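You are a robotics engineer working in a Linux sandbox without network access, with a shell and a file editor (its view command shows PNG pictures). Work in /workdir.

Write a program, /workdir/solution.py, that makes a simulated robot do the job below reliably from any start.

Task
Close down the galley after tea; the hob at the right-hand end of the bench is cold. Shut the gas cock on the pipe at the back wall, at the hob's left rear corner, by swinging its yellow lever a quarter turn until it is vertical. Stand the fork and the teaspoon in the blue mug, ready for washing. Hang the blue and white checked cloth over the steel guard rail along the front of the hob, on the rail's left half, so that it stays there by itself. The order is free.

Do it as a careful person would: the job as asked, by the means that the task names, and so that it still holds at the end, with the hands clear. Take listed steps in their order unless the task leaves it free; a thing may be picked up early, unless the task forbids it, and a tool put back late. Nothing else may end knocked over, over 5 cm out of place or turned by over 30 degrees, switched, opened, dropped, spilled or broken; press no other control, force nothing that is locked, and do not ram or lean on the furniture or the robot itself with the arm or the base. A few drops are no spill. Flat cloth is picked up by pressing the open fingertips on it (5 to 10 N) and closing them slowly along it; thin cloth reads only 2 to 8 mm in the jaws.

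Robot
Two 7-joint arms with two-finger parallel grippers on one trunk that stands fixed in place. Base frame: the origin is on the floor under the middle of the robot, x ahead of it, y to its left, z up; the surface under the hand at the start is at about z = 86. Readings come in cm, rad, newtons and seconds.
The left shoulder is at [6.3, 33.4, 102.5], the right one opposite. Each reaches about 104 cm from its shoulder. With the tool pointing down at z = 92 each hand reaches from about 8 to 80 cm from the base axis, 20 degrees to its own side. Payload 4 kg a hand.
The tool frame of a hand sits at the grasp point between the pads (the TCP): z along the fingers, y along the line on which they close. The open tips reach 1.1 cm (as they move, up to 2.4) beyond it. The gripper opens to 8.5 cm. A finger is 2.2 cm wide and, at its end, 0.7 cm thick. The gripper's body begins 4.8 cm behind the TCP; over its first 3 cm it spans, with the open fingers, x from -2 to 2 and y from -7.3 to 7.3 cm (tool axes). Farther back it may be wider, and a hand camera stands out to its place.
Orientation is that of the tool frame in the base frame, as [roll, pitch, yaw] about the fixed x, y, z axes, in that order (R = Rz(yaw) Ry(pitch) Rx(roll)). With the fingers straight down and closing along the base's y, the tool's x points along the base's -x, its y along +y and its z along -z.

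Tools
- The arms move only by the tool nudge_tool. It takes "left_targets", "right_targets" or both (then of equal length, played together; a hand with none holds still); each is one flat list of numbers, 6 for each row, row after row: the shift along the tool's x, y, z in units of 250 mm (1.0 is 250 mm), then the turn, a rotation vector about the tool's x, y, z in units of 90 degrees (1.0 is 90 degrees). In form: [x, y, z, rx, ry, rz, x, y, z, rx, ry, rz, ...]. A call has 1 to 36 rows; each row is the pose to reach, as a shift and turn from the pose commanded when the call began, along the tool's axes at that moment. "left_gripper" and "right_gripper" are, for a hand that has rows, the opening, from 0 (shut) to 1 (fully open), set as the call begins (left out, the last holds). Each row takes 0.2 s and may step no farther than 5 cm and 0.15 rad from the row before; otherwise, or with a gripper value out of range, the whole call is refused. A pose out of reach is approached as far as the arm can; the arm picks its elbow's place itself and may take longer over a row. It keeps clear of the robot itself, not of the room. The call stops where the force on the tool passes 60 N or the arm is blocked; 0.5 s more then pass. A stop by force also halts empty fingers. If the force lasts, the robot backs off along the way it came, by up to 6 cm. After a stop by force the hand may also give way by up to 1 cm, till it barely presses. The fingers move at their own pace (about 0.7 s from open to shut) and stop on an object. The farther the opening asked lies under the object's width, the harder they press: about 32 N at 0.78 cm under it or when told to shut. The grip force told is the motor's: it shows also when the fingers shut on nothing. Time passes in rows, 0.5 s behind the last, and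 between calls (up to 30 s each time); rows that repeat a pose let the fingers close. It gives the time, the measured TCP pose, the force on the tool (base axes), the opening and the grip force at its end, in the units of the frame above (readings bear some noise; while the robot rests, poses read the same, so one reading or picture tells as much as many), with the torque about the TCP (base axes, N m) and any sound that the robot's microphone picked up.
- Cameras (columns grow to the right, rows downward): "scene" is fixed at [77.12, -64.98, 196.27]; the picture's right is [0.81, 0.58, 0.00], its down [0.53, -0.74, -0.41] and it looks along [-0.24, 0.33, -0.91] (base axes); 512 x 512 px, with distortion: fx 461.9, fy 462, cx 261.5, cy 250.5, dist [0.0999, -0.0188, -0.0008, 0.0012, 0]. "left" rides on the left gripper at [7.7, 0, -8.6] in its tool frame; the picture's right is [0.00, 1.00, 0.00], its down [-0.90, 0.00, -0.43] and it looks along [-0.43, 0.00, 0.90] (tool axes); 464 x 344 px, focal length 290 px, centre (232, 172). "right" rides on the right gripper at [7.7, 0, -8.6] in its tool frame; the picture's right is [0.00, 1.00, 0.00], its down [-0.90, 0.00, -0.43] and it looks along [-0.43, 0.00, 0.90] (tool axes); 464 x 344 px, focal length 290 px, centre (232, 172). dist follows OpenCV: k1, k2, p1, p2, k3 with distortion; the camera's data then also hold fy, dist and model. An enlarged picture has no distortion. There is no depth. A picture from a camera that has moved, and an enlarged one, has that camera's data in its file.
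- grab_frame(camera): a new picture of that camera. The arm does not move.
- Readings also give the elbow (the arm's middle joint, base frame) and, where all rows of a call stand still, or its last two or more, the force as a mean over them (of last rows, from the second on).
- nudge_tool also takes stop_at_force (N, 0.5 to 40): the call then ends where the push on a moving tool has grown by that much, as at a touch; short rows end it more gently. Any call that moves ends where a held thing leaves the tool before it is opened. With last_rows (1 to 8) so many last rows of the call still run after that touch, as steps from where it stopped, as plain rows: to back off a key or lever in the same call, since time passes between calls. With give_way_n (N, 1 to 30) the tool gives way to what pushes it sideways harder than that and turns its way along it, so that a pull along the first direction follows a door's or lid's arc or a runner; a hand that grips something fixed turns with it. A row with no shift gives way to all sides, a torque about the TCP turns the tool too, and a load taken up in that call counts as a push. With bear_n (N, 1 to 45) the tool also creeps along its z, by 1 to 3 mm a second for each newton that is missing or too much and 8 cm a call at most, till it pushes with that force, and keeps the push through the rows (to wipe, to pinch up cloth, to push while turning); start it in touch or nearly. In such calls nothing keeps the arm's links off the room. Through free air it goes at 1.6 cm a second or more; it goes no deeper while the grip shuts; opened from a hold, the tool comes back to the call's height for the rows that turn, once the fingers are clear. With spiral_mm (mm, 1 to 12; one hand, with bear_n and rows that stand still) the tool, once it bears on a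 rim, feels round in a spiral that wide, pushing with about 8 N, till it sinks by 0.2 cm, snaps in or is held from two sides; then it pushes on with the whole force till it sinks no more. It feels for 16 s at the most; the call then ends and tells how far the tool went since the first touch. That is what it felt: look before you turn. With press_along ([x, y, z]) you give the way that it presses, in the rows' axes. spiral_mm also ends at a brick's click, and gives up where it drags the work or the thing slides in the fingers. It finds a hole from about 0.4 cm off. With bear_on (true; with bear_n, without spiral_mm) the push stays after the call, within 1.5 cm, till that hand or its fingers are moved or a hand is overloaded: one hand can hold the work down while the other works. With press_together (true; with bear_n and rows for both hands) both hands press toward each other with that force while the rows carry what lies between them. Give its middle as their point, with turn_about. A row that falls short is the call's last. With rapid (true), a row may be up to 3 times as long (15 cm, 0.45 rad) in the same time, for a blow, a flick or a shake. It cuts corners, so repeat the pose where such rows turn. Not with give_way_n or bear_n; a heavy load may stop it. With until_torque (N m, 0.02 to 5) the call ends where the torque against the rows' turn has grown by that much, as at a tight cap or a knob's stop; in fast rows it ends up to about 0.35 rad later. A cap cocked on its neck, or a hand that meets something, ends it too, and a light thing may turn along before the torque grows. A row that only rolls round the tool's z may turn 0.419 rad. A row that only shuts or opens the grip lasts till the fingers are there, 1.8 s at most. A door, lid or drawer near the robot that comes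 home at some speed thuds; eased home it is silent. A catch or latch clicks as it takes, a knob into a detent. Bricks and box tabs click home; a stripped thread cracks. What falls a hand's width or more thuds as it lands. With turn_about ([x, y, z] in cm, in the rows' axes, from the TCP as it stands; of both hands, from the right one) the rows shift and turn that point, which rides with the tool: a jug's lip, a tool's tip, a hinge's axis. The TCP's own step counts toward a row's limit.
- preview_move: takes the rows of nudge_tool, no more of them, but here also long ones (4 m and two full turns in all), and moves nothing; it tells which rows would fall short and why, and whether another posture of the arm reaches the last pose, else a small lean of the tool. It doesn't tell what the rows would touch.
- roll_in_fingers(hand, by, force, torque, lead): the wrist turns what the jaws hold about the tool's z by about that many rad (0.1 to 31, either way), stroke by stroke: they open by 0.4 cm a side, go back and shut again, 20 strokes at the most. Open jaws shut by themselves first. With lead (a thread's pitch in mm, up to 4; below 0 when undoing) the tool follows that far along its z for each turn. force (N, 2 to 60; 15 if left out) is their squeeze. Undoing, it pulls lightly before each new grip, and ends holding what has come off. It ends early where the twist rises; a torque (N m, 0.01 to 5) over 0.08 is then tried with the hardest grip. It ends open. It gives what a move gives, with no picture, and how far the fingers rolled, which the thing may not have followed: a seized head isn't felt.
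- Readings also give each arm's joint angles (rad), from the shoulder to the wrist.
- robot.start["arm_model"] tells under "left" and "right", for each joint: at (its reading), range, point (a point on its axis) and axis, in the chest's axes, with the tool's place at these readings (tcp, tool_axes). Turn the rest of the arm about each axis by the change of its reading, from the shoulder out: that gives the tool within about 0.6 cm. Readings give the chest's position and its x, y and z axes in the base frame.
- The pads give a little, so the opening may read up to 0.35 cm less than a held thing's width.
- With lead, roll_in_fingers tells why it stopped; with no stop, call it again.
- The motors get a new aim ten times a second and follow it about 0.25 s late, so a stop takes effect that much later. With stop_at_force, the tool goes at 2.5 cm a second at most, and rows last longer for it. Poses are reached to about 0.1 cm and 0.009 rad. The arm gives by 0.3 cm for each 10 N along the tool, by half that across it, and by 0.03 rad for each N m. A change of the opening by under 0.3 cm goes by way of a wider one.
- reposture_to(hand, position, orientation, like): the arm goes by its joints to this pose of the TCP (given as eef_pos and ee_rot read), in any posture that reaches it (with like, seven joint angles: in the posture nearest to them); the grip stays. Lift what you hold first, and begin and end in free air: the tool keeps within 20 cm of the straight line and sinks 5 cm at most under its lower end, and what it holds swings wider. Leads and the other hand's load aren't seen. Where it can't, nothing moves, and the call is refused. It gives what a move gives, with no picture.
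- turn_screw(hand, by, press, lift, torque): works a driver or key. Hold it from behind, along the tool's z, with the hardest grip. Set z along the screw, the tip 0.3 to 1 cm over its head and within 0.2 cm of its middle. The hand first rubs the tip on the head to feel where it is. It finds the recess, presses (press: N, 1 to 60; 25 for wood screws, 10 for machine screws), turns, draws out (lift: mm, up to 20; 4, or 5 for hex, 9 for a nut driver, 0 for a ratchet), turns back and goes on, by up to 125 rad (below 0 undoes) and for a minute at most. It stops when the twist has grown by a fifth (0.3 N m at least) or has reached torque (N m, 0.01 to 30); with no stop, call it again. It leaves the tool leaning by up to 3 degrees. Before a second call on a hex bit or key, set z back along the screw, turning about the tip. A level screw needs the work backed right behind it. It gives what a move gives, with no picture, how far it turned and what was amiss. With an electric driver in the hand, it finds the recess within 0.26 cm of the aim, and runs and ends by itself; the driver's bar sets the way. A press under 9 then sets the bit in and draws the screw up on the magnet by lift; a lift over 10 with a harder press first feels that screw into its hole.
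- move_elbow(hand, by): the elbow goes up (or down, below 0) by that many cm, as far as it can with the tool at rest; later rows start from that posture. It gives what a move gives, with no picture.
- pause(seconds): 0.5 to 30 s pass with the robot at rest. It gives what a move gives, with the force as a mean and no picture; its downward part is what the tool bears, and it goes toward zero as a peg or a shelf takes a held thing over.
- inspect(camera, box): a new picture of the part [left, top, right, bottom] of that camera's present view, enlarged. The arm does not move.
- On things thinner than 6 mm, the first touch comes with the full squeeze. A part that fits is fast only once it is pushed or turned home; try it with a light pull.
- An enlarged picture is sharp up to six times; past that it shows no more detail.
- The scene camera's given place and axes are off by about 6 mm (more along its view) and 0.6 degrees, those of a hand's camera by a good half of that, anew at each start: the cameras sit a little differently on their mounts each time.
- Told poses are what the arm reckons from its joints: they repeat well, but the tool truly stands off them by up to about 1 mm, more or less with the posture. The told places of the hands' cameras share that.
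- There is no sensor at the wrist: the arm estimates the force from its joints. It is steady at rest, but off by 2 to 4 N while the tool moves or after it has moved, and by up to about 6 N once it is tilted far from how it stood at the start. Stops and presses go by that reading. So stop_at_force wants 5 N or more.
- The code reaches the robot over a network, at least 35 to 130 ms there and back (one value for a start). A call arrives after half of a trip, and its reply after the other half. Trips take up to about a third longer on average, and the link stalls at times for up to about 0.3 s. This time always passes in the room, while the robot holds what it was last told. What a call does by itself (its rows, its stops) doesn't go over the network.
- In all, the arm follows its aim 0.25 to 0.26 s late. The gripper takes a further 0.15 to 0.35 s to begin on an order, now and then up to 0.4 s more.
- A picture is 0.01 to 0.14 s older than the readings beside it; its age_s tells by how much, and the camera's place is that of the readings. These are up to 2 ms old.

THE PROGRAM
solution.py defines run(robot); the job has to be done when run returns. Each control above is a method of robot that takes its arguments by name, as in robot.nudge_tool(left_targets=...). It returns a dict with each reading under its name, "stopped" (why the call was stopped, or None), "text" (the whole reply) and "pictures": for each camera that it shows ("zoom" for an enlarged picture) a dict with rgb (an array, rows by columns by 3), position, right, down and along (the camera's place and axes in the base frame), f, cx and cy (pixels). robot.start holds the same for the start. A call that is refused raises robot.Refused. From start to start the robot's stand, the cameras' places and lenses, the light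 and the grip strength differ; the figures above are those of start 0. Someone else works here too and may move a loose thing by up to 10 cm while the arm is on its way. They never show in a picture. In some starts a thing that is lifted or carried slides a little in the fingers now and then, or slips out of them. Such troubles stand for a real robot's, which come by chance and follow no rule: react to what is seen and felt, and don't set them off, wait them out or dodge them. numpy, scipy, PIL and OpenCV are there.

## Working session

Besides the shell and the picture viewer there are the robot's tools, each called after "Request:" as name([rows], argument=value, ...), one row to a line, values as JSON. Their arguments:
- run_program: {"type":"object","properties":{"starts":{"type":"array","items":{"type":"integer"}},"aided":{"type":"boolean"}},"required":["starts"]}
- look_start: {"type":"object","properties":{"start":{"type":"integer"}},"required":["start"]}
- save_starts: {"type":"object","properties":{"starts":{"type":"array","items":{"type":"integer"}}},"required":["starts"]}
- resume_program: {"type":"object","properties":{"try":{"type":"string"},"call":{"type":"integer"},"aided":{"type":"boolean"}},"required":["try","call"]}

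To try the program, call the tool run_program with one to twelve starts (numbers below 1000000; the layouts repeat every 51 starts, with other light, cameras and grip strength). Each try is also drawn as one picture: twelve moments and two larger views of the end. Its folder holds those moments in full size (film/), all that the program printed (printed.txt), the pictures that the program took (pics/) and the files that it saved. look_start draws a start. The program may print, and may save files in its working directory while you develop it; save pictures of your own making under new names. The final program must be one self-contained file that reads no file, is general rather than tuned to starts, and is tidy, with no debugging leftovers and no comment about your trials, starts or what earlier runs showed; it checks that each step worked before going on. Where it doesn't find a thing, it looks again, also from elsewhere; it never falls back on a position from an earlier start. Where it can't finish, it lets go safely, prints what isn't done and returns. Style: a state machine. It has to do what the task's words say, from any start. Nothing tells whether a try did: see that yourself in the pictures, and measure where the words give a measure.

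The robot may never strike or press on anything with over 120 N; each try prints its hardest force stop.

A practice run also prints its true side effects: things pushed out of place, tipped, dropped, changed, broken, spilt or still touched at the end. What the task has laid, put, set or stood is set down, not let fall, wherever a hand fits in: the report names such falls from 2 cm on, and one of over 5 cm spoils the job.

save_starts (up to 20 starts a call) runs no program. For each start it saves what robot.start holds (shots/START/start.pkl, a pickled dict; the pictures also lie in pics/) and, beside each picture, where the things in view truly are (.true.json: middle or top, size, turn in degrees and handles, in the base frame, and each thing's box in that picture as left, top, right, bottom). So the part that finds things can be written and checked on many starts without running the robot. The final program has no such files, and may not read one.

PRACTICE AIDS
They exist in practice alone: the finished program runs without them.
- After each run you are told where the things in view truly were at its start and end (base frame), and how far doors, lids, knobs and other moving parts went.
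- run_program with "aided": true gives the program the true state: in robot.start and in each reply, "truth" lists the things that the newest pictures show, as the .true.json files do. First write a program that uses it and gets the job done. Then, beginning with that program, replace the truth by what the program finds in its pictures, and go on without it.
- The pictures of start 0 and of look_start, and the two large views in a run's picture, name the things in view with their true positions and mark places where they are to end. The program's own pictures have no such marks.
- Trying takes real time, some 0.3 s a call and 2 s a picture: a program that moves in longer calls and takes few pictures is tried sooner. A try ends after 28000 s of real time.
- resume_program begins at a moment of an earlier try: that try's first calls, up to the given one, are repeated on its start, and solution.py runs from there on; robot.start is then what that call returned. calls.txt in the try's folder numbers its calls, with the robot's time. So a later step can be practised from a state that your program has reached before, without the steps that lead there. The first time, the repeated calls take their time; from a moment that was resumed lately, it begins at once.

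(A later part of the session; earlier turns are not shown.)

```bash
cd /workdir; sed -n 330,560p dev/p3_job.py
```

```text
        rise = self.right.position[2] - hooking(-behind, *lean)[0][2] + 0.2
        poses = [hooking(way, lift, lean[1]) for way, lift in np.linspace((-behind, lean[0]), (end, 6), 5)]
        self.right.follow([(position + rise * UP, rotation) for position, rotation in poses], step=0.5, turn=0.04, touch=12)
        self.right.shift(4 * UP - 0.8 * away, step=1)
        self.right.shift(14 * UP, grip=1.0)
        self.piece.end = self.piece.end + end * away
        return self.again(self.hover_over_piece)

    def grasp_piece(self):
        """Comes down on the handle, watching that it stays put, and shuts the fingers along the bench, or just clear of cloth.

        Where one finger lands early, as on the bench's raised edge, the hand narrows and comes down again.
        """
        self.come_near(*self.grasp_pose(self.hold), 0.4)
        view = self.right.look()
        self.piece = retrace_handle(view, self.rail, self.piece)
        if self.piece is None:
            return self.recover
        position, rotation = self.grasp_pose(self.hold)
        checks = [dot for dot in find_checks(view, 0.3) if np.linalg.norm(dot - at_height(position, 0)) < 6]
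        self.right.move(position - 3 * rotation[:, 2], rotation)
        self.touch_bench()
        if retrace_handle(self.right.look(), self.rail, self.piece) is None:
            return self.recover
        if self.right.position[2] > position[2] + 0.35:
            self.right.shift(0.5 * UP)
            self.right.grip(0.2)
            self.touch_bench()
        if checks:
            self.right.shift(self.cloth_gap * UP)
        self.right.grip(0.0)
        if not self.take_hold(widest=1.8):
            self.cloth_gap -= 0.1 * bool(checks)
            self.right.grip(0.4)
            return self.recover
        self.carry((self.right.position - 4 * rotation[:, 2], rotation), step=1)
        if checks and not checks_stay(checks, self.right.look()):
            self.cloth_gap += 0.15
            return self.put_down
        return self.carry_piece if self.hold[:3] == STANDING_HOLD else self.fetch_piece

    def fetch_piece(self):
        """Takes a piece that is held awkwardly to the open bench, to be grasped anew there."""
        rotation = self.right.rotation
        self.last_seen[self.chore] = middle = self.rail.place(22, 16, 0)
        spot = middle + self.piece.at(self.hold[0]) - self.piece.middle
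        self.carry((self.right.position - 7 * rotation[:, 2], rotation), (at_height(spot, 11), rotation), (at_height(spot, 5), rotation), step=2)
        self.way_back = []
        return self.put_down

    def carry_piece(self):
        """Carries the piece low over the bench and round the hob, so that it cannot drop in there."""
        position, rotation = self.right.position, self.right.rotation
        depth, left = self.rail.depth_and_left(position)
        lacking = 3 - self.rail.depth_and_left(self.piece.at(np.array([0, self.piece.length])))[1].min()
        if lacking > 0:
            if depth < 0:
                position = self.rail.place(-7, left, 6.5)
                rotation = self.facing(math.copysign(90, rotation[:, 0] @ self.rail.leftward), 0)
                self.carry((position, rotation), step=2, turn=0.08)
            position = position + lacking * self.rail.leftward + UP
            self.carry((position, rotation), step=3)
        self.carry((at_height(position, 13), rotation), step=2)
        if np.linalg.norm(turn_between(rotation, self.staging()[1])) > 1.6:
            self.carry((at_height(self.staging()[0], 22), rotation), step=3)
            self.right.travel(self.right.position, self.staging()[1])
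        self.carry(self.staging(), step=3, turn=0.08)
        self.droop, self.stub = DROOP, STUB
        return self.aim_piece

    def tip_pose(self, height):
        """The pose that holds the piece head down and leaning away, its tip at that height, a little short of the mug's axis."""
        reach, pivot = self.piece.length - self.stub, math.radians(self.droop - DROOP)
        tip = np.array([-reach * math.cos(pivot), 0, 2.0 + reach * math.sin(pivot)])
        rotation = self.facing(LEAN, float(np.clip(54 - self.droop, 30, 58)))
        return self.mug.foot - 1.6 * unit(rotation[:, 2] * (1, 1, 0)) + height * UP - rotation @ tip, rotation

    def mug_moved(self, view):
        """Takes the mug's place from the view; gives how far it is from where it was, or None if it is not seen."""
        mug = find_mug([view], self.mug)
        if mug is None:
            return None
        way, self.mug = np.linalg.norm(mug.rim - self.mug.rim), mug
        return way

    def aim_piece(self):
        """Brings the tip over the mug, once that is at rest, and sees from the side how the piece sits in the fingers."""
        self.right.move(*self.staging(), step=3, turn=0.08)
        self.backdrop = self.watch_mug()
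        way = self.mug_moved(self.backdrop)
        if way is None and not self.locate_mug():
            return self.put_down
        if way is None or way > 1.5:
            return self.again(self.aim_piece)
        self.right.move(*self.tip_pose(self.mug.rim[2] - BENCH + 3.2), step=4, turn=0.1)
        view = self.left.look()
        way = self.mug_moved(view)
        if way is None or way > 0.8:
            return self.again(self.aim_piece)
        position, rotation = self.right.measured
        seat = held_handle(self.backdrop, view, position + 2 * rotation[:, 2], rotation, self.stub, self.piece.length)
        self.droop, self.stub = seat or (self.droop, self.stub)
        if self.droop < -20 or self.piece.length - self.stub < 6:
            self.right.move(*self.staging(), step=3, turn=0.08)
            return self.put_down
        return self.stand_piece

    def stand_piece(self):
        """Lowers the head to the floor of the mug and lets the handle down onto the rim."""
        rim = self.mug.rim[2] - BENCH
        self.right.follow([self.tip_pose(rim + 1.5), self.tip_pose(4.5)], step=1.2, turn=0.08)
        if (self.mug_moved(self.left.look()) or 0.0) > 1.5:
            self.right.shift(rim * UP, step=2)
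            return self.again(self.aim_piece)
        self.right.move(*self.tip_pose(max(0.8 * (9.7 - self.piece.length + self.stub), 0.7)), step=0.4, touch=7)
        self.right.release(0.25)
        self.right.shift(-6 * self.right.rotation[:, 2], step=1.5)
        self.right.shift(6 * UP)
        return self.check_piece

    def check_piece(self):
        """The piece stands if a new handle leans on the rim and it is not on the bench, which is searched wider after a slip."""
        backdrop, self.backdrop = self.backdrop, None
        looks = 3 if self.right.opening < 0.1 else 1
        self.right.move(*self.staging())
        standing = self.mug is not None and new_handle(backdrop, self.left.look(), self.mug) > 0.12
        if standing:
            self.last_seen[self.chore] = self.mug.foot
            self.rest_left()
            if not any(map(self.pick_out, itertools.islice(self.bench_views(), looks))):
                self.done.add(self.chore)
        return self.choose

    # ------------------------------------------------------------ cloth

    def find_cloth(self):
        self.rest_left()
        if CLOTH not in self.last_seen:
            self.last_seen[CLOTH] = self.rail.place(0, 20, 0)
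        dots = next((dots for dots in (find_checks(view, 0.4) for view in self.bench_views()) if len(dots) >= 6), None)
        if dots is None:
            return self.not_found
        for _ in range(3):
            self.last_seen[CLOTH] = middle = dots.mean(0)
            self.right.travel(at_height(middle + self.rail.inward, 25), self.facing(0, 8))
            dots = find_checks(self.right.look(), 0.4)
            if len(dots) < 6:
                break
            if np.linalg.norm(dots.mean(0) - middle) < 2.5:
                return self.choose_pinch(dots)
        return self.choose

    def choose_pinch(self, dots):
        """Picks the middle of an edge, by preference the far one, where the hand has room."""
        centre, size, degrees = cv2.minAreaRect(dots[:, :2].astype(np.float32))
        options = []
        for quarter in range(4):
            edge = level(degrees + 90 * quarter)
            spot = at_height(centre, 0) + size[quarter % 2] / 2 * edge
            nearest = dots[np.argmin(np.linalg.norm(dots - spot, axis=1))]
            spot = (spot if np.linalg.norm(nearest - spot) < 2.5 else nearest) - edge
            for azimuth in (heading(edge if edge @ self.rail.inward > 0 else -edge), heading(self.rail.inward)):
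                pose = at_height(spot, FINGER), aim(azimuth)
                if self.has_room(*pose, 0.7, 0.5) and not self.rail.encloses(spot):
                    options.append((edge @ self.rail.inward, pose, edge))
        if not options:
            return self.not_found
        _, self.pinch, self.edge = max(options, key=lambda option: option[0])
        return self.pinch_cloth

    def pinch_cloth(self):
        self.come_near(*self.pinch, 0.7)
        offsets = (find_checks(self.right.look(), 0.4) - self.pinch[0]) * (1, 1, 0)
        if not len(offsets) or np.linalg.norm(offsets, axis=1).min() > 3 or (offsets @ self.edge).max() > 3.5:
            return self.recover
        self.touch_bench()
        for opening in (0.5, 0.3, 0.1, 0.0):
            self.right.grip(opening, bear_n=7)
        if not self.take_hold(widest=2.5):
            self.right.grip(0.7)
            return self.recover
        return self.carry_cloth

    def carry_cloth(self):
        """Lifts the cloth, takes it round the rail's corner to the middle of its left half, and sees how it hangs."""
        position, rotation = self.right.position, self.facing(0, 0)
        depth, left = self.rail.depth_and_left(position)
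        self.carry((position + 10 * UP - 3 * self.edge, self.right.rotation), step=2)
        if left > 5 or depth > 0:
            self.carry((self.rail.place(0, max(left - 4, 12), 26), rotation), (self.rail.place(-5.8, 10, 26), rotation), step=2)
        self.carry((at_height(self.rail.at(0.24) - 5.8 * self.rail.inward, 26), rotation), step=2)
        self.last_seen[CLOTH] = self.right.position
        for place in ((20, 48, 34), (12, 40, 32), (6, 44, 36)):
            self.left.travel(*camera_pose(self.rail.place(*place), at_height(self.rail.at(0.24), 14)))
            self.hang = hanging_length(self.left.look(), self.right.position - FINGER * UP)
            if self.hang and self.right.position[2] - FINGER - self.hang > BENCH + 1.5:
                return self.drape_cloth
            if self.hang:
                self.right.shift(6 * UP, step=2)
        return self.put_down

    def drape_cloth(self):
        """Draws the cloth over the rail until its weight is shared between both sides, and lets it down."""
        top, inward, radius = self.rail.at(0.24) + 0.5 * UP, self.rail.inward, 0.445 * self.hang
        arc = [top + radius * (math.sin(angle) * inward + math.cos(angle) * UP) + FINGER * UP for angle in np.radians(range(0, 91, 15))]
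        self.right.follow([(point, self.right.rotation) for point in [arc[0] - 4.3 * inward - 0.8 * UP] + arc], step=1)
        down = [top + max(0.72 * radius, 4) * inward - 0.5 * UP, top + 4 * inward - 1.5 * UP]
        self.right.follow([(point, self.right.rotation) for point in down], step=0.5, touch=10)
        self.right.release(0.4)
        self.right.shift(18 * UP + inward, step=1.5)
        return self.check_cloth

    def check_cloth(self):
        self.right.grip(1.0)
        for depth, lift in ((1, 12), (8, -3)):
            views = []
            for left in (3, -3):
                self.right.move(at_height(self.rail.at(0.24) + depth * self.rail.inward + left * self.rail.leftward, 27), self.facing(0, lift))
                views.append(self.right.look())
            share = cloth_over_rail(views, self.rail)
            if share and 0.05 < share < 0.42:
                self.done.add(CLOTH)
                break
        return self.choose


def run(robot):
    Job(robot).work()
```

```bash
cd /workdir; sed -n 1,330p dev/p1_vision.py
```

```text
import itertools
import math
from contextlib import suppress
from dataclasses import dataclass

import cv2
import numpy as np
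from scipy import ndimage, optimize, spatial
from scipy.sparse import csgraph
from scipy.spatial.transform import Rotation

BENCH = 86.0
UP = np.array([0.0, 0.0, 1.0])
CAMERA_PLACE = np.array([7.7, 0.0, -8.6])
CAMERA_AXES = np.array([[0.0, 1.0, 0.0], [-0.902, 0.0, -0.431], [-0.431, 0.0, 0.902]])


def unit(v):
    v = np.asarray(v, float)
    return v / np.linalg.norm(v)


def level(degrees):
    """The horizontal unit vector with that heading."""
    return np.array([math.cos(math.radians(degrees)), math.sin(math.radians(degrees)), 0.0])


def heading(v):
    return math.degrees(math.atan2(v[1], v[0]))


def at_height(point, height):
    """The point over or under the given one at that height above the bench."""
    return np.array([point[0], point[1], BENCH + height])


def disc(size):
    size = int(round(size)) | 1
    return cv2.getStructuringElement(cv2.MORPH_ELLIPSE, (size, size))


def blur(image, sigma):
    return cv2.GaussianBlur(image, (0, 0), sigma)


class View:
    """One picture of a hand camera, with the camera's geometry."""

    def __init__(self, picture, opening):
        self.rgb = np.asarray(picture["rgb"], np.float32)
        self.log = np.log(blur(self.rgb, 0.6) + 8.0)
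        self.shade = self.log.mean(2)
        self.origin = np.asarray(picture["position"], float)
        self.axes = np.array([picture["right"], picture["down"], picture["along"]], float)
        self.focal = float(picture["f"])
        self.centre = np.array([picture["cx"], picture["cy"]], float)
        self.clear = self._beside_fingers(opening)

    def _pixels(self, local):
        return self.centre + self.focal * local[..., :2] / np.maximum(local[..., 2:], 0.1)

    def _beside_fingers(self, opening):
        """Mask of the pixels that the hand's own fingers do not hide."""
        mask = np.ones(self.rgb.shape[:2], np.uint8)
        gap, tip = opening / 2, 2.8 - 1.3 * (opening / 8.5) ** 2
        finger = ((1.3, gap - 0.3, gap + 1.3, tip), (1.5, gap - 0.2, gap + 2.2, tip - 4.5))
        linkage = ((1.6, gap - 0.1, gap + 3.6, tip - 4.2), (2.2, gap - 0.1, 7.5, -6.0))
        for side in (-1, 1):
            for part in (finger, linkage):
                corners = np.array([[sx * x, side * y, z] for x, y0, y1, z in part for sx in (-1, 1) for y in (y0, y1)])
                pixels = self._pixels((corners - CAMERA_PLACE) @ CAMERA_AXES.T)
                cv2.fillConvexPoly(mask, cv2.convexHull(pixels.round().astype(np.int32)), 0)
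        return mask.astype(np.float32)

    def project(self, points):
        return self._pixels((np.asarray(points, float) - self.origin) @ self.axes.T)

    def ray(self, pixel):
        return unit(np.append((np.asarray(pixel, float) - self.centre) / self.focal, 1.0) @ self.axes)

    def sample(self, image, points):
        """The image's values where the points appear, and which of the points are in sight."""
        shape = np.shape(points)[:-1]
        pixels = (self.project(points) - 0.5).astype(np.float32).reshape(-1, shape[-1], 2)
        values = cv2.remap(image, pixels, None, cv2.INTER_LINEAR, borderMode=cv2.BORDER_REPLICATE)
        seen = cv2.remap(self.clear, pixels, None, cv2.INTER_LINEAR) > 0.99
        return values.reshape(shape + image.shape[2:]), seen.reshape(shape)

    def on_level(self, pixel, z):
        ray = self.ray(pixel)
        return self.origin + ray * (z - self.origin[2]) / min(ray[2], -0.2)


class Plan:
    """A regular grid on a level plane, onto which pictures are rectified. Rows run along x, columns along y."""

    def __init__(self, low, high, z, step):
        self.low, self.z, self.step = np.asarray(low[:2], float), z, step
        x, y = np.meshgrid(np.arange(low[0], high[0], step), np.arange(low[1], high[1], step), indexing="ij")
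        self.points = np.dstack([x, y, np.full_like(x, z)])

    @classmethod
    def under(cls, view, z, step, reach=36.0):
        """The part of the plane that the view shows well."""
        height, width = view.rgb.shape[:2]
        corners = np.array([view.on_level((u, v), z) for u in (0, width) for v in (0, height)])
        middle = view.on_level(view.centre, z)
        return cls(np.maximum(corners.min(0), middle - reach), np.minimum(corners.max(0), middle + reach), z, step)

    def place(self, row, column):
        return np.array([self.low[0] + row * self.step, self.low[1] + column * self.step, self.z])

    def sample(self, image, points):
        cells = ((points[..., :2] - self.low) / self.step).astype(np.float32)
        return cv2.remap(image.astype(np.float32), cells[..., 1], cells[..., 0], cv2.INTER_LINEAR)


def peaks(score, spacing, floor, count):
    """Cells of the highest local maxima of a map."""
    rows, columns = np.nonzero((score >= ndimage.maximum_filter(score, spacing)) & (score > floor))
    order = np.argsort(-score[rows, columns])[:count]
    return list(zip(rows[order], columns[order]))


def run_around(flags, index, gap):
    """First and last index of the run of set flags at the index, bridging short gaps."""
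    bridged = ndimage.binary_closing(flags, np.ones(gap + 1)) | flags
    labels, _ = ndimage.label(bridged)
    if not labels[index]:
        return None
    members = np.nonzero(labels == labels[index])[0]
    return members[0], members[-1]


# ---------------------------------------------------------------- cutlery

@dataclass
class Piece:
    """A piece of cutlery that lies on the bench: its handle's end, the heading toward its head, its length."""

    end: np.ndarray
    degrees: float
    length: float

    @property
    def along(self):
        return level(self.degrees)

    @property
    def middle(self):
        return self.at(self.length / 2)

    def lengthened(self, length):
        """The piece with its handle drawn out to that length, where the end was not seen."""
        return Piece(self.at(min(self.length - length, 0.0)), self.degrees, max(self.length, length))

    def at(self, s, t=0.0):
        """The points that lie s along the piece from the handle's end and t to its side."""
        return self.end + np.multiply.outer(s, self.along) + np.multiply.outer(t, level(self.degrees + 90))

    def patch(self, first, last, offsets, count=12):
        return self.at(*np.meshgrid(np.linspace(first, last, count), offsets))

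    def parts(self):
        """The end, three stretches of handle, the head, its two shoulders and the tip: the patch of each and those beside it."""
        core, wide, length = np.array([-0.2, 0, 0.2]), np.linspace(-1, 1, 5), self.length
        cuts, head, neck = np.linspace(0.3, length - 5, 4), (length - 3.6, length - 1.6), (length - 10, length - 8)
        return [(self.patch(0, 0.8, core), [self.patch(-1.1, -0.3, core), self.patch(-2.5, -0.3, core)]),
                *((self.patch(*stretch, core), [self.patch(*stretch, core + side) for side in (-1.5, 1.5)]) for stretch in zip(cuts, cuts[1:])),
                (self.patch(*head, wide), [self.patch(length - 4, length, core + side) for side in (-2.4, 2.4)]),
                *((self.patch(*head, core + side), [self.patch(*neck, core + 1.2 * side)]) for side in (-0.9, 0.9)),
                (self.patch(length - 0.9, length, wide / 2), [self.patch(length + 0.3, length + 1.2, wide / 2)])]


class Marks:
    """How strongly each spot of the bench stands out, from 0 to 1, in a shade that ignores blue checks; 0.5 if unknown."""

    WEIGHTS = np.array([2, 2, 2, 2, 2, 1, 1, 2]) / 14

    def __init__(self, view, rail, shadow=1.0):
        self.plan = Plan.under(view, BENCH + 0.8, 0.15)
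        unchecked = view.log[..., 2] + np.interp(blueness(view), (0, 0.11, 0.5, 0.85), (0, 0.1, 0.27, 0.3)).astype(np.float32)
        shade, seen = view.sample(unchecked, self.plan.points)
        shade = shade[tuple(ndimage.distance_transform_edt(~seen, return_distances=False, return_indices=True))]
        ground = cv2.medianBlur(np.clip((shade - 2) * 64 + 0.5, 0, 255).astype(np.uint8), 41).astype(np.float32) / 64 + 2
        edges = cv2.morphologyEx(shade, cv2.MORPH_GRADIENT, disc(3))
        ink = np.maximum(0.8 * edges, np.minimum(np.abs(shade - blur(ground, 2)), cv2.dilate(edges, disc(7))))
        ink = np.clip((cv2.morphologyEx(ink, cv2.MORPH_CLOSE, disc(3)) - 0.08) / 0.35, 0, 1)
        share = (rail.left[2] - self.plan.z) / (view.origin[2] - self.plan.z)
        hob = rail.encloses(self.plan.points, 0.6) | (rail.distances(self.plan.points + share * (view.origin - self.plan.points)) < 0.9)
        pale = ground > np.percentile(ground[seen], 90) - shadow
        depth, _ = rail.depth_and_left(self.plan.points)
        self.ink = blur(np.where(seen & pale & ~hob & (depth > -14) & (depth < 62), ink, 0.5).astype(np.float32), 1.0)

    def contrasts(self, piece):
        def mean(patch):
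            return self.plan.sample(self.ink, patch).mean()

        return np.array([mean(inside) - np.mean([mean(patch) for patch in beside]) for inside, beside in piece.parts()])

    def guesses(self, length, count=4):
        """The poses in which a piece of this length best matches the marks."""
        ink, step, half = cv2.resize(self.ink, None, fx=0.5, fy=0.5, interpolation=cv2.INTER_AREA), 2 * self.plan.step, 45
        headings, scores = np.arange(0, 360, 5), []
        for degrees in headings:
            kernel = np.zeros((2 * half + 1, 2 * half + 1), np.float32)
            for weight, (inside, beside) in zip(self.WEIGHTS, Piece(-length / 2 * level(degrees), degrees, length).parts()):
                for share, patch in [(1, inside)] + [(-1 / len(beside), patch) for patch in beside]:
                    cells = np.round(patch[..., :2].reshape(-1, 2) / step + half).astype(int)
                    np.add.at(kernel, tuple(cells.T), weight * share / len(cells))
            scores.append(cv2.filter2D(ink, -1, kernel, borderType=cv2.BORDER_REPLICATE))
        middles = self.plan.points[:2 * ink.shape[0]:2, :2 * ink.shape[1]:2]
        best, turn = np.max(scores, 0), headings[np.argmax(scores, 0)]
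        return [Piece(middles[cell] - length / 2 * level(turn[cell]), turn[cell], length) for cell in peaks(best, 11, 0.25, count)]

    def fit(self, piece):
        """The piece moved a little, to where it matches the marks best."""
        def varied(change):
            return Piece(piece.at(change[0], change[1]), piece.degrees + math.degrees((change[2] - change[1]) / piece.length),
                         piece.length + change[3] - change[0])

        def misfit(change):
            return 0.01 * (change[3] - change[0]) ** 2 - self.WEIGHTS @ self.contrasts(varied(change))

        options = {"initial_simplex": np.vstack([np.zeros(4), 0.4 * np.eye(4)]), "xatol": 0.03, "fatol": 0.003}
        return varied(optimize.minimize(misfit, np.zeros(4), method="Nelder-Mead", options=options).x)


def find_cutlery(view, rail):
    """The pieces of cutlery that lie on the bench. A fork that lies on its edge shows only one shoulder."""
    marks, found = Marks(view, rail), []
    pieces = [marks.fit(guess) for length in (19, 14) for guess in marks.guesses(length)]
    for piece in sorted(pieces, key=lambda piece: -marks.WEIGHTS @ marks.contrasts(piece)):
        contrasts, (depth, _) = marks.contrasts(piece), rail.depth_and_left(piece.middle)
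        score, shoulders = marks.WEIGHTS @ contrasts, contrasts[5:7]
        flat = score > 0.66 and shoulders.min() > 0.22
        on_edge = score > 0.48 and shoulders.max() > 0.22 and piece.length > 17 and depth > -3
        is_new = all(np.linalg.norm(piece.middle - other.middle) > 4.5 for other in found)
        if is_new and (flat or on_edge) and contrasts[:5].min() > 0.22 and contrasts[-1] > 0.1 and depth < 50:
            found.append(piece)
    return found


def retrace_handle(view, rail, piece):
    """The piece, set right sideways by a close view of its handle; None if the handle is no longer about there."""
    marks = Marks(view, rail, shadow=2.5)
    options = [Piece(piece.at(0.0, offset), piece.degrees, piece.length) for offset in np.linspace(-1.2, 1.2, 25)]
    scores = [np.sort(marks.contrasts(option)[1:4])[1:].mean() for option in options]
    return options[np.argmax(scores)] if max(scores) > 0.33 else None


# ---------------------------------------------------------------- cloth

def blueness(view):
    """Blue against red, from the picture's own white."""
    blue = view.log[..., 2] - view.log[..., 0]
    light = view.log.min(2)
    return blue - np.median(blue[light >= np.percentile(light, 65)])


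def check_dots(view, points, step):
    """The largest group of the cloth's dark blue squares, as points of the given grid."""
    colours, seen = view.sample(np.dstack([blueness(view), view.log[..., 0]]), points)
    colours = blur(colours, 0.35 / step)
    shifts = [np.round(level(degrees)[:2] * 1.1 / step).astype(int) for degrees in range(0, 360, 45)]
    around = np.array([np.roll(colours, shift, (0, 1)) for shift in shifts])
    (blue, red), (blue_around, red_around) = np.moveaxis(colours, -1, 0), np.moveaxis(around, -1, 0)
    rise = blue - ((blue_around[:4] + blue_around[4:]) / 2).max(0)
    rise *= (blue > 0.1) & (blue > blue_around.max(0)) & (red < np.median(red_around, 0)) & ndimage.binary_erosion(seen, iterations=3)
    dots = np.array([points[cell] for cell in peaks(rise, int(1.6 / step), 0.06, 200)]).reshape(-1, 3)
    if not len(dots):
        return dots
    _, groups = csgraph.connected_components(spatial.distance_matrix(dots, dots) < 4.7)
    return dots[groups == np.argmax(np.bincount(groups))]


def find_checks(view, height):
    """The cloth's dark squares, taken to lie at that height above the bench."""
    plan = Plan.under(view, BENCH + height, 0.2)
    return check_dots(view, plan.points, plan.step)


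def checks_stay(dots, view):
    """Tells whether these dark squares still lie where they did."""
    now = find_checks(view, dots[0][2] - BENCH)
    return len(now) > 0 and np.median(spatial.distance_matrix(dots, now).min(1)) < 0.6


# ---------------------------------------------------------------- guard rail

@dataclass
class Rail:
    """The front guard rail. Places in the galley are given from its left end: a depth, a way to the left, a height."""

    left: np.ndarray
    right: np.ndarray

    @property
    def leftward(self):
        return unit(self.left - self.right)

    @property
    def inward(self):
        return np.cross(self.leftward, UP)

    def at(self, share):
        return self.left + share * (self.right - self.left)

    def place(self, depth, left, height):
        return at_height(self.left + depth * self.inward + left * self.leftward, height)

    def depth_and_left(self, points):
        return (points - self.left) @ self.inward, (points - self.left) @ self.leftward

    def encloses(self, points, margin=0.0):
        depth, left = self.depth_and_left(points)
        return (depth > margin) & (left < -margin)

    def way_out(self, point):
        """The level direction that leads away from the hob at this point, and the point's gap to the rail along it."""
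        depth, left = self.depth_and_left(point)
        return (-self.inward, -depth) if -depth > left else (self.leftward, left)

    def distances(self, points):
        """From each point to the front rail or to the side rail that runs back from its left end."""
        depth, left = self.depth_and_left(points)
        aside = np.minimum(np.hypot(depth, np.maximum(left, 0)), np.hypot(left, np.minimum(depth, 0)))
        return np.hypot(aside, points[..., 2] - self.left[2])
```

```bash
cd /workdir; sed -n 330,620p dev/p1_vision.py; cat dev/build.sh dev/hook.py dev/lg.sh dev/res.sh dev/v.py
```

```text
def bar_strength(views, points, step):
    """Evidence, common to all views that see the place, for a thin bar running along the grid's rows."""
    maps, sights = [], []
    for view in views:
        shade, seen = view.sample(view.shade, points)
        edges = np.minimum(np.abs(np.gradient(cv2.blur(shade, (int(1.5 / step), 1)), axis=0)) / step, 1.5)
        maps.append(np.where(seen, cv2.blur(edges, (1, int(1.3 / step) | 1)), np.inf))
        sights.append(seen)
    enough = np.sum(sights, 0) >= 2
    common = np.where(enough, np.min(maps, 0), 0).astype(np.float32)
    wide, reach = cv2.blur(common, (1, int(1.5 / step) | 1)), int(2.2 / step)
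    return common - (np.roll(wide, reach, 0) + np.roll(wide, -reach, 0)) / 2, enough


def find_rail(views):
    """The long level bar that runs across in front of the robot, well above the bench."""
    step = 0.25
    feet = np.array([view.on_level(view.centre, BENCH) for view in views])
    low, high = feet.min(0) - (14, 28, 0), feet.max(0) + (14, 28, 0)
    best = (0, None, None)
    for z in np.arange(BENCH + 5.5, BENCH + 14, 0.75):
        plan = Plan(low, high, z, step)
        strength, _ = bar_strength(views, plan.points, step)
        rows, columns = strength.shape
        for slope in np.arange(-0.2, 0.201, 0.0125):
            shear = np.array([[1, 0, 0], [slope, 1, -slope * columns / 2]])
            sums = cv2.warpAffine(strength, shear, (columns, rows), flags=cv2.INTER_LINEAR | cv2.WARP_INVERSE_MAP).sum(1)
            if sums.max() > best[0]:
                best = (sums.max(), plan.place(np.argmax(sums), columns / 2), unit([slope, 1, 0]))
    _, point, along = best
    if point is None:
        return None
    s, t = np.arange(-60, 60, step), np.arange(-4, 4.01, step)

    def profile(shift):
        direction = unit(along + [shift[2] / 40, 0, 0])
        middle = point + [shift[0] + shift[1] * lean, 0, shift[1]]
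        strip = middle + t[:, None, None] * np.cross(direction, UP) + s[None, :, None] * direction
        strength, enough = bar_strength(views, strip, step)
        return strength[len(t) // 2 - 1:len(t) // 2 + 2].mean(0), enough[len(t) // 2], strip[len(t) // 2]

    sight = np.mean([view.origin for view in views], 0) - point
    lean = sight[0] / sight[2]
    fit = optimize.minimize(lambda shift: -profile(shift)[0].sum(), np.zeros(3), method="Nelder-Mead",
                            options={"initial_simplex": np.vstack([np.zeros(3), np.diag([0.2, 0.6, 0.3])]), "xatol": 0.03, "fatol": 0.1})
    strength, enough, line = profile(fit.x)
    smooth = ndimage.uniform_filter1d(strength, int(20 / step))
    present = ndimage.binary_opening(strength > 0.25 * smooth.max(), np.ones(int(1.5 / step)))
    run = run_around(present, np.argmax(smooth), int(9 / step))
    if smooth.max() < 0.2 or run is None or (run[1] - run[0]) * step < 30:
        return None
    if not enough[max(run[0] - 8, 0):run[1] + 9].all():
        return None
    return Rail(line[run[1]], line[run[0]])


# ---------------------------------------------------------------- mug

@dataclass
class Mug:
    rim: np.ndarray
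    radius: float

    @property
    def foot(self):
        return at_height(self.rim, 0)

    def distances(self, points, lean):
        """From each point to the mug, or to the handles that jut out of it in the given direction."""
        def to_column(top, radius):
            offsets = points - top
            return np.hypot(np.maximum(np.linalg.norm(offsets[..., :2], axis=-1) - radius, 0), np.maximum(offsets[..., 2], 0))

        return np.minimum(to_column(self.rim, self.radius), to_column(self.rim + 6.5 * lean + 7 * UP, 2.5))


CIRCLE = np.array([level(degrees) for degrees in range(0, 360, 6)])


def mug_colours(view, blue, mug):
    """How well the view shows a blue wall under this rim and a pale inside; None if it does not show them."""
    facing = heading(view.origin - mug.rim)
    wall = np.array([[mug.foot + 0.88 * mug.radius * level(facing + turn) + share * (mug.rim - mug.foot)
                      for turn in range(-50, 51, 10)] for share in np.linspace(0.15, 0.8, 6)])
    outside, seen = view.sample(blue, wall)
    inside, seen_inside = view.sample(blue, mug.rim + 0.6 * mug.radius * CIRCLE)
    if seen.mean() < 0.5 or seen_inside.mean() < 0.5:
        return None
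    return float((outside[seen] > 0.17).mean() * (inside[seen_inside] < 0.17).mean())


def find_mug(views, known=None):
    """The upright blue mug, by its dark rim. Its size takes two views; one does where the size is known."""
    step = 0.25
    ridges = [np.minimum(blur(cv2.morphologyEx(view.shade, cv2.MORPH_BLACKHAT, disc(13)), 1.0), 0.6) for view in views]
    blues = [blueness(view) for view in views]
    heights = [known.rim[2]] if known else np.arange(BENCH + 6, BENCH + 12.1, 0.6)
    radii = [known.radius] if known else np.arange(3.2, 5.3, 0.4)
    needed = 1 if known else 2
    feet = np.array([view.on_level(view.centre, BENCH + 8) for view in views])
    distance = np.hypot(*np.mgrid[-28:29, -28:29]) * step
    guesses = []
    for z in heights:
        plan = Plan(feet.min(0) - 26, feet.max(0) + 26, z, step)
        samples = [view.sample(ridge, plan.points) for view, ridge in zip(views, ridges)]
        count = np.sum([seen for _, seen in samples], 0)
        mean = (np.sum([value * seen for value, seen in samples], 0) / np.maximum(count, needed)).astype(np.float32)
        for radius in radii:
            ring, sides = np.abs(distance - radius) < 0.25, np.abs(np.abs(distance - radius) - 0.9) < 0.25
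            score = cv2.filter2D(mean, -1, (ring / ring.sum() - sides / sides.sum()).astype(np.float32))
            guesses += [(score[cell], Mug(plan.place(*cell), radius)) for cell in peaks(score, 17, 0.03, 40)]

    def rim_strength(mug):
        samples = [view.sample(ridge, mug.rim + mug.radius * CIRCLE) for view, ridge in zip(views, ridges)]
        return [value[seen].mean() for value, seen in samples if seen.mean() > 0.6]

    def merit(mug):
        colours = [c for c in (mug_colours(view, blue, mug) for view, blue in zip(views, blues)) if c is not None]
        return np.mean(colours) if len(colours) >= needed else 0.0

    rated = [(strength * merit(mug), mug) for strength, mug in sorted(guesses, key=lambda guess: -guess[0])[:400]]
    if not rated:
        return None
    first = max(rated, key=lambda guess: guess[0])[1]

    def varied(change):
        change = np.pad(change, (0, 4 - len(change)))
        return Mug(first.rim + change[:3], first.radius + change[3])

    free = 2 if known else 4
    fit = optimize.minimize(lambda change: -sum(rim_strength(varied(change))), np.zeros(free), method="Nelder-Mead",
                            options={"initial_simplex": np.vstack([np.zeros(free), 0.25 * np.eye(free)]), "xatol": 0.02})
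    mug = varied(fit.x)
    strengths = rim_strength(mug)
    return mug if len(strengths) >= needed and np.mean(strengths) > 0.08 and merit(mug) > 0.6 else None


# ---------------------------------------------------------------- gas cock

@dataclass
class Lever:
    hub: np.ndarray
    tip: np.ndarray
    width: float

    @property
    def length(self):
        return float(np.linalg.norm(self.tip - self.hub))

    @property
    def along(self):
        return unit(self.tip - self.hub)

    @property
    def middle(self):
        return (self.hub + self.tip) / 2


def yellow_bars(view):
    """Plain yellow bars in the picture: the pixels of both ends, the width, and the brass seen round each end."""
    yellow = (view.log @ np.array([-1, 2, -1], np.float32)) * view.clear
    yellow[view.log[..., 0] < view.log[..., 1] - 0.25] = 0
    labels, count = ndimage.label(yellow > 0.45)
    rows, columns = np.indices(yellow.shape)
    bars = []
    for label in 1 + np.nonzero(np.bincount(labels.ravel(), minlength=2)[1:] > 80)[0]:
        blob = (labels == label) & (yellow > 0.5 * np.percentile(yellow[labels == label], 75))
        pixels = np.column_stack([columns[blob], rows[blob]]).astype(np.float32)
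        inlying = np.ones(len(pixels), bool)
        for _ in range(4):
            ux, uy, x, y = cv2.fitLine(pixels[inlying], cv2.DIST_L1, 0, 0.01, 0.01).ravel()
            s, t = (pixels - (x, y)) @ (ux, uy), (pixels - (x, y)) @ (-uy, ux)
            sections = np.bincount((s - s.min()).astype(int))
            width = float(np.median(sections))
            inlying = np.abs(t) < 0.6 * width
        filled = np.nonzero(np.bincount((s[inlying] - s.min()).astype(int)) > 0.5 * width)[0]
        if not len(filled) or not 3.2 < (filled[-1] - filled[0]) / max(width, 1) < 8 or inlying.mean() < 0.7:
            continue
        ends = np.array([(x, y) + (s.min() + k) * np.array([ux, uy]) for k in (filled[0] - 0.5, filled[-1] + 1)])
        if not ndimage.binary_erosion(view.clear, iterations=3)[blob].all():
            continue
        beside = np.abs((columns - x) * -uy + (rows - y) * ux) > 0.8 * width
        brass = [float(np.clip(yellow - 0.15, 0, 0.4)[beside & (np.hypot(columns - u, rows - v) < 2 * width)].sum()) for u, v in ends]
        bars.append((ends + 0.5, width, np.array(brass) / width ** 2))
    return bars


def crossing(views, pixels):
    """The point nearest to the pixels' rays, and how far they pass from it."""
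    across = [np.eye(3) - np.outer(ray, ray) for ray in (view.ray(pixel) for view, pixel in zip(views, pixels))]
    point = np.linalg.solve(sum(across), sum(a @ view.origin for a, view in zip(across, views)))
    return point, max(np.linalg.norm(a @ (point - view.origin)) for a, view in zip(across, views))


def find_lever(first, second):
    """The cock's yellow lever, from two views."""
    best, least = None, 1.0
    for ends, width, brass in yellow_bars(first):
        for others, _, other_brass in yellow_bars(second):
            if (ends[1] - ends[0]) @ (others[1] - others[0]) < 0:
                others, other_brass = others[::-1], other_brass[::-1]
            middle, miss = crossing((first, second), (ends.mean(0), others.mean(0)))
            points = [crossing((first, second), pair)[0] for pair in zip(ends, others)]
            hub = int(np.argmax(brass + other_brass))
            depth = (middle - first.origin) @ first.axes[2]
            lever = Lever(points[hub], points[1 - hub], width * depth / first.focal)
            if miss < least and depth > 5 and 5 < lever.length < 14 and middle[2] > BENCH + 5:
                best, least = lever, miss
    return best


# ---------------------------------------------------------------- changes between two pictures

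def fine_change(before, after):
    """What is new and thin in the second of two pictures from one place; soft shadows, exposure and a slight shake drop out."""
    old, new = blur(before.log, 0.6), blur(after.log, 0.6)
    soft = cv2.medianBlur(np.clip((new - old) * 60 + 128.5, 0, 255).astype(np.uint8), 17).astype(np.float32)
    new = new - (soft - 128) / 60
    change = np.maximum(new - cv2.dilate(old, disc(5)), cv2.erode(old, disc(5)) - new).max(2)
    return np.clip(change, 0, 0.3)


def held_handle(before, after, pinch, tool, stub, length):
    """How a held handle lies in the tool's x-z plane: its pivot in degrees and the stub that juts out behind."""
    change = fine_change(before, after)
    reach = np.concatenate([np.arange(0.4 - stub, -1.5, 0.15), np.arange(2.0, 0.65 * length - stub, 0.15)])
    offsets, pivots = np.arange(-1.8, 1.81, 0.1), np.arange(-40, 41)

    def evidence(degrees, reach):
        along = -math.cos(math.radians(degrees)) * tool[:, 0] + math.sin(math.radians(degrees)) * tool[:, 2]
        values, _ = after.sample(change, pinch + offsets[:, None, None] * tool[:, 2] + reach[None, :, None] * along)
        return values[7:-7] - (values[:-14] + values[14:]) / 2

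    scores = np.array([evidence(degrees, reach).mean(1) for degrees in pivots])
    turn, offset = np.unravel_index(np.argmax(scores), scores.shape)
    if scores.max() < 0.06:
        return None
    behind = np.arange(1.2, stub + 3, 0.1)
    rows = evidence(pivots[turn], -behind)[max(offset - 3, 0):offset + 4].max(0)
    last = np.argmax(np.cumsum(rows - 0.4 * scores.max()))
    return float(pivots[turn]), float(behind[last])


def new_handle(before, after, mug):
    """How plainly the second picture shows a new handle that leans on the mug's rim from inside."""
    change = fine_change(before, after)
    best = 0.0
    for outward in CIRCLE:
        for run in (0.9, 1.2, 1.5):
            along = unit(run * mug.radius * outward + mug.rim - mug.foot)
            aside = unit(np.cross(along, mug.rim - after.origin))
            line = mug.rim + 0.9 * mug.radius * outward + np.arange(-2.5, 3.0, 0.15)[:, None] * along
            values, _ = after.sample(change, line + np.arange(-1.6, 1.61, 0.1)[:, None, None] * aside)
            best = max(best, float((values[9:-9] - (values[:-18] + values[18:]) / 2).mean(1).max()))
    return best


def hanging_length(view, pinch):
    """How far a pinched cloth hangs down."""
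    aside = unit(np.cross(UP, pinch - view.origin))
    points = pinch - np.arange(0, 38, 0.2)[:, None, None] * UP + np.arange(-14, 14, 0.2)[None, :, None] * aside
    depths = np.sort(pinch[2] - check_dots(view, points, 0.2)[:, 2])
    return float(min(depths[-1], depths[-3] + 2.0)) if len(depths) >= 5 else None


def cloth_over_rail(views, rail):
    """Where the cloth hangs over the rail, as a share of the rail's length; None if it does not.

    The two views stand a little apart along the rail, so that the checks agree only at their true height.
    """
    dots = np.vstack([find_checks(view, rail.left[2] - 2 - BENCH) for view in views])
    if len(dots) < 8:
        return None
    span = rail.right - rail.left
    share, depths = float(np.median((dots - rail.left) @ span / (span @ span))), (dots - rail.left) @ rail.inward
    patch = rail.at(share) + np.arange(-1.5, 1.6, 0.2)[:, None, None] * rail.inward + np.arange(-6, 6.1, 0.2)[None, :, None] * unit(span)
    blues = [blueness(view) for view in views]

    def agreement(z):
        patterns = [view.sample(blue, patch + (z - rail.left[2]) * UP)[0] for view, blue in zip(views, blues)]
        return np.corrcoef([(pattern - cv2.blur(pattern, (15, 1))).ravel() for pattern in patterns])[0, 1]

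    height = max(np.arange(BENCH, rail.left[2] + 4, 0.5), key=agreement)
    on_top = height > rail.left[2] - 1.5 and agreement(height) > 0.6
    return share if on_top and depths.min() < -0.8 and depths.max() > 0.8 else None
#!/bin/bash
# build.sh [extra files...] : clean program without args
cd /workdir/dev; cat p0_head.py p1_vision.py p2_arm.py p3_job.py "$@" > ../solution.py; python3 -m py_compile ../solution.py && wc -l ../solution.py; rm -rf ../__pycache__


# ================= development hook (not part of the final program)
import pickle, traceback, time, functools
np.set_printoptions(precision=2, suppress=True, linewidth=200)
_T, _P, _S = [], [], {}
def _say(*a): _T.append(' '.join(str(x) for x in a))
def _wrapf(name):
    f = globals()[name]
    def g(*a, **k):
        t = time.process_time(); r = f(*a, **k)
        s = r
        if name == 'find_cutlery': s = [(p.end[:2], round(p.degrees), round(p.length, 1)) for p in r]
        if name == 'retrace_handle' and r: s = (r.end[:2], round(r.degrees, 1))
        if name == 'find_checks': s = (len(r), r.min(0)[:2], r.max(0)[:2]) if len(r) else 0
        if name == 'find_lever' and r: s = (r.hub, r.tip, round(r.width, 2))
        _say('    ', name, s, '%.1fs' % (time.process_time() - t))
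        return r
    globals()[name] = g
for _n in ('find_rail', 'find_mug', 'find_lever', 'find_cutlery', 'retrace_handle', 'held_handle', 'new_handle', 'hanging_length', 'cloth_over_rail', 'find_checks', 'checks_stay'): _wrapf(_n)
def _wrapm(name):
    f = getattr(Job, name)
    def g(self, *a, **k):
        _S['job'] = self
        if name != 'retrace_handle': _S['state'] = name; _say('STATE', name, 't', _S.get('clock'), 'call', _S.get('calls'), self.chore if name in ('find_piece',) else '')
        r = f(self, *a, **k)
        return r
    g.__name__ = name; setattr(Job, name, g)
for _n in ('survey choose not_found recover put_down finish find_cock swing_lever leave_cock find_piece hover_over_piece draw_piece fetch_piece grasp_piece carry_piece aim_piece '
           'stand_piece check_piece find_cloth pinch_cloth carry_cloth drape_cloth check_cloth').split():
    if hasattr(Job, _n): _wrapm(_n)
class _Spy:
    def __init__(self, robot): self._r = robot; self.start = robot.start; self.Refused = robot.Refused
    def __getattr__(self, name):
        f = getattr(self._r, name)
        def g(**k):
            _S['calls'] = _S.get('calls', 0) + 1
            try: r = f(**k)
            except self.Refused as e:
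                _say('  REFUSED', name, e); raise
            _S['clock'] = r.get('clock', _S.get('clock'))
            if name == 'grab_frame':
                job = _S['job']; side = k['camera']
                _P.append((_S.get('state'), side, r['pictures'][side], getattr(job, side).opening, job.right.measured, r.get('truth')))
                _say('  pic', len(_P) - 1, side)
            elif name in ('nudge_tool', 'reposture_to'):
                side = k.get('hand') or ('left' if 'left_targets' in k else 'right')
                _say('  ', name[:5], side[0], r[side + '_eef_pos'], 'o', r[side + '_opening'], 'F', r[side + '_wrist_force'], 'el', r[side + '_elbow'][2],
                     {a: b for a, b in k.items() if a in ('stop_at_force', 'bear_n')} or '', (r['stopped'] or '').replace('the force on the tool changed by as much as was asked', 'TOUCH').split(';')[0])
            return r
        return g
_run = run
def run(robot):
    try: _run(_Spy(robot))
    except Exception: _say(traceback.format_exc()); print(traceback.format_exc()[-300:])
    pickle.dump(_P, open('log.pkl', 'wb')); open('log.txt', 'w').write('\n'.join(_T) + '\n')
#!/bin/bash
# lg.sh run-prefix : short log
for r in /workdir/runs/$1*; do echo "== $r"; grep -v "^   nudge.* $\|^   repos.* $\|STATE choose\|^  pic" $r/log.txt | sed 's/np.float64//g; s/array//g; s/standing the //; s/ in the mug//; s/ [0-9.]*s$//; s/  */ /g' | cut -c1-${2:-150}; done
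#!/bin/bash
for r in /workdir/runs/$1*; do echo == $r; grep "INJECT\|RES\|STATE \(fetch\|draw\|not_f\|put_d\|recov\)\|new_handle\|held_handle\|REFUSED\|None [0-9.]*s$\|Error" $r/log.txt | sed 's/np.float64//g; s/array//g; s/standing the //; s/ in the mug//; s/ t [0-9.]* call.*//; s/ [0-9.]*s$//; s/\(\.[0-9][0-9]\)[0-9]*/\1/g; s/STATE //; s/  */ /g' | cut -c1-110 | tr '\n' ';' | sed 's/INJECT/\nINJ/g'; echo; done
import sys
from data import *
run=sys.argv[1]; run=run if '/' in run else '../runs/'+run
n=int(sys.argv[2]); sc=float(sys.argv[3]); P=load(run)
sheet([(f'{i} {P[i][0]}',P[i][2]['rgb']) for i in map(int,sys.argv[4:])],'s1.png',n=n,sc=sc)
```

```bash
cd /workdir; dev/build.sh hook.py; cat dev/sc_base.py dev/sc5.py; dev/res.sh 025
```

```text
1393 ../solution.py


# ---- scenario base (aided, dev only): rail and mug from the true layout
def _truth(self, name, cam='right'):
    t = _S['robot'].grab_frame(camera=cam)['truth']; t = t['things'] if isinstance(t, dict) else t
    return next((x for x in t if x['name'] == name), None)
_init = Job.__init__
def _scen(self, robot):
    _init(self, robot); _S['robot'] = robot; _S['job'] = self
    t = robot.start['truth']; t = t['things'] if isinstance(t, dict) else t
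    ys = {'teaspoon': -45, 'fork': -20, 'cereal bowl': 3.5, 'dish cloth': -17.9}
    x = next(x for x in t if x['name'] in ys); dy = self.dy = round(x['centre'][1] - ys[x['name']])
    self.rail = Rail(np.array([38.17, -36.46 + dy, 93.96]), np.array([37.87, -83.96 + dy, 93.96]))
    self.mug = Mug(np.array([84.3, -24.2 + dy, 93.5]), 4.42)
    self.seed = int(np.asarray(robot.start['pictures']['scene']['rgb']).sum())
    self.survey = lambda: _FIRST(self)
Job.__init__ = _scen
def _until(self, state, *ends):
    while state and state.__name__ not in ends and getattr(state, '_name', None) not in ends:
        try: state = state()
        except self.troubles as trouble:
            _say('TROUBLE', trouble); state = self.recover
    return state
# drop the held piece on the way from staging to the mug, without telling the job
_send0 = Arm._send
def _send1(self, rows, grip=None, **o):
    job = _S['job']
    if self.side == 'right' and self.holding and _S['state'] == 'aim_piece' and _S['drops'].get(job.chore) and np.linalg.norm(rows[-1][0] - self.position) > 20 and rows[-1][0][0] > 70:
        f = _S['drops'][job.chore].pop(0); k = max(1, int(round(f * len(rows))))
        _send0(self, rows[:k], grip, **o)
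        _say('INJECT DROP', job.chore, round(f, 2), 'at', self.position); self.holding = False
        _send0(self, (rows[k:] + rows[-1:] * 4)[:4], 0.3); _send0(self, [(self.position, self.rotation)] * 3, 0.0)
        raise Slipped('injected')
    return _send0(self, rows, grip, **o)
Arm._send = _send1
_hv = Job.hover_over_piece
def _hv1(self):
    r = _hv(self); t = _truth(self, 'fork' if self.chore == FORK else 'teaspoon')
    _say('RES hold', self.hold, 'true', t and (t['centre'], t['yaw'], t['tilt'])); return r
_hv1.__name__ = 'hover_over_piece'; Job.hover_over_piece = _hv1
def _FIRST(self):
    rng = np.random.default_rng(self.seed)
    self.left.travel(np.array([45, 28, BENCH + 32]), aim(0, 20))
    self.done = {COCK, CLOTH}
    _S['drops'] = {FORK: [rng.uniform(.1, .3), rng.uniform(.3, .6)], SPOON: [rng.uniform(.1, .3), rng.uniform(.3, .5), rng.uniform(.5, .65)]}
    self.right.travel(*self.staging()); self.last_seen[SPOON] = self.rail.place(-7, -8, 0)
    return self.choose
== /workdir/runs/025_start31
RES hold (6.0, 180, 0, 0) true ([63.0, -10.0, 87.1], -90.0, 0);
INJ DROP fork 0.21 at [ 63.16 -10.51 105.2 ];recover; new_handle 0.02;RES hold (8, 180, 24, -8) true ([75.9, -9.0, 87.1], -167.0, 0);fetch_piece;put_down;recover;RES hold (6.0, 180, 0, 0) true ([60.1, -10.7, 87.1], -169.0, 0);
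INJ DROP fork 0.47 at [ 69.45 -10.72 106.42];recover; new_handle 0.02;RES hold None true ([79.9, -8.5, 86.9], -151.0, 99);draw_piece;RES hold (6.0, 180, 24, -8) true ([79.8, -5.3, 87.1], -148.0, 0);fetch_piece;put_down;recover;RES hold (6.0, 180, 0, 0) true ([60.1, -10.8, 87.1], -150.0, 0); held_handle (-4.0, 5.90); new_handle 0.21;RES hold (6.0, 180, 0, -4) true ([31.0, -35.0, 86.7], -90.0, 0);
INJ DROP teaspoon 0.19 at [ 62.62 -10.89 104.08];recover; new_handle 0.04;RES hold (8, 180, 12, -15) true ([77.4, -5.4, 86.7], -152.0, 13);fetch_piece;put_down;recover;RES hold (6.0, 180, 0, 0) true ([60.0, -11.3, 86.7], -158.0, 13);
INJ DROP teaspoon 0.3 at [ 62.62 -10.9 104.08];recover; new_handle 0.08;RES hold (6.0, 180, 12, 15) true ([72.3, 2.4, 86.5], -169.0, 150);recover;RES hold (6.0, 180, 12, 15) true ([72.2, 2.3, 86.8], -165.0, 176);fetch_piece;put_down;recover;RES hold (6.0, 180, 0, 0) true ([59.5, -10.3, 86.8], -165.0, 176);
INJ DROP teaspoon 0.63 at [ 73.59 -12.18 104.08];recover; new_handle 0.03;RES hold (6.0, 180, 24, 0) true ([81.3, -2.2, 86.7], -139.0, 18);fetch_piece;put_down;recover;RES hold (6.0, 180, 0, 0) true ([60.2, -10.6, 86.7], -140.0, 0); held_handle (-9.0, 5.90); new_handle 0.20;
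== /workdir/runs/025_start34
RES hold (6.0, 180, 0, 0) true ([63.0, -10.0, 87.1], -90.0, 0);
INJ DROP fork 0.18 at [ 62.53 -10.51 105.2 ];recover; new_handle 0.09;RES hold (6.0, 180, 12, 0) true ([70.7, -9.5, 86.2], -164.0, 175);fetch_piece;put_down;recover;RES hold (6.0, 180, 0, 0) true ([60.1, -10.7, 86.2], -164.0, 174);
INJ DROP fork 0.55 at [ 73.25 -11.34 106.66];recover; new_handle 0.09;RES hold (6.0, 180, 24, -15) true ([84.0, -6.3, 86.2], -143.0, 175);recover;RES hold None true ([84.5, -6.9, 86.2], -144.0, 175);draw_piece;not_found;RES hold (2, 180, 36, -15) true ([84.5, -6.9, 86.2], -144.0, 175);recover;RES hold None true ([84.8, -7.6, 86.2], -149.0, 175);draw_piece;not_found;RES hold (6.0, 180, 0, -4) true ([31.0, -35.0, 86.7], -90.0, 0);
INJ DROP teaspoon 0.22 at [ 62.83 -11.03 104.14];recover; new_handle 0.06;RES hold (6.0, 180, 12, -15) true ([77.5, -4.7, 86.7], -134.0, 18);fetch_piece;put_down;recover;RES hold (6.0, 180, 0, 0) true ([60.7, -10.9, 86.7], -136.0, 18);
INJ DROP teaspoon 0.3 at [ 62.82 -11.03 104.11];recover; new_handle 0.02;RES hold (8, 180, 12, -8) true ([77.5, -5.4, 86.7], -149.0, 0);fetch_piece;put_down;recover;RES hold (6.0, 180, 0, 0) true ([60.4, -10.8, 86.7], -151.0, 0);
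INJ DROP teaspoon 0.52 at [ 70.38 -12.02 104.25];recover; new_handle 0.01;RES hold (6.0, 180, 24, -15) true ([83.2, -5.6, 86.7], -149.0, 5);fetch_piece;put_down;recover;RES hold (6.0, 180, 0, 0) true ([61.2, -10.8, 86.7], -154.0, 18); held_handle (-9.0, 6.30); new_handle 0.29;
== /workdir/runs/025_start38
RES hold (6.0, 180, 0, 0) true ([63.0, -15.0, 87.1], -90.0, 0);
INJ DROP fork 0.13 at [ 58.87 -15.35 104.56];recover; new_handle 0.01;RES hold (6.0, 180, 0, -4) true ([64.5, -14.5, 87.1], -136.0, 0);
INJ DROP fork 0.4 at [ 69.58 -16.26 106.13];recover; new_handle 0.02;RES hold (6.0, 180, 12, -15) true ([79.6, -14.3, 87.1], -112.0, 0);recover;RES hold (6.0, 180, 12, -15) true ([80.0, -14.5, 87.1], -115.0, 0);recover;not_found;RES hold (6.0, 180, 12, -15) true ([80.3, -14.6, 87.1], -117.0, 0);recover;RES hold (6.0, 180, 12, -15) true ([80.7, -14.9, 87.1], -120.0, 0);recover;RES hold (2, 180, 24, -15) true ([81.0, -15.2, 87.1], -125.0, 0);recover;RES hold (6.0, 180, 0, -4) true ([31.0, -40.0, 86.7], -90.0, 0);
INJ DROP teaspoon 0.11 at [ 59.01 -15.61 104.03];recover; new_handle 0.01;RES hold (6.0, 180, 12, 0) true ([73.9, -9.6, 86.7], -156.0, 18);fetch_piece;put_down;recover;RES hold (6.0, 180, 0, 0) true ([59.5, -16.1, 86.7], -155.0, 0);
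INJ DROP teaspoon 0.39 at [ 66.5 -16.68 104.09];recover; new_handle 0.02;RES hold (2, 0, 24, -15) true ([82.4, -11.9, 86.8], -144.0, 176);recover;RES hold (2, 180, 24, -15) true ([82.7, -13.1, 86.8], -134.0, 176);fetch_piece;recover;RES hold (2, 0, 12, -8) true ([81.1, -12.4, 86.8], -157.0, 176);recover;RES hold (2, 0, 12, 0) true ([81.0, -12.0, 86.8], -157.0, 176);recover;RES hold (2, 0, 12, 0) true ([81.0, -12.0, 86.8], -160.0, 176);recover;RES hold (2, 0, 12, 0) true ([81.0, -12.0, 86.8], -162.0, 176);recover;RES hold (2, 0, 12, 0) true ([81.0, -11.9, 86.8], -162.0, 176);recover;RES hold (2, 0, 12, 0) true ([81.0, -11.9, 86.8], -163.0, 176);recover;RES hold (2, 0, 12, 0) true ([81.0, -11.9, 86.8], -164.0, 176);recover;
```

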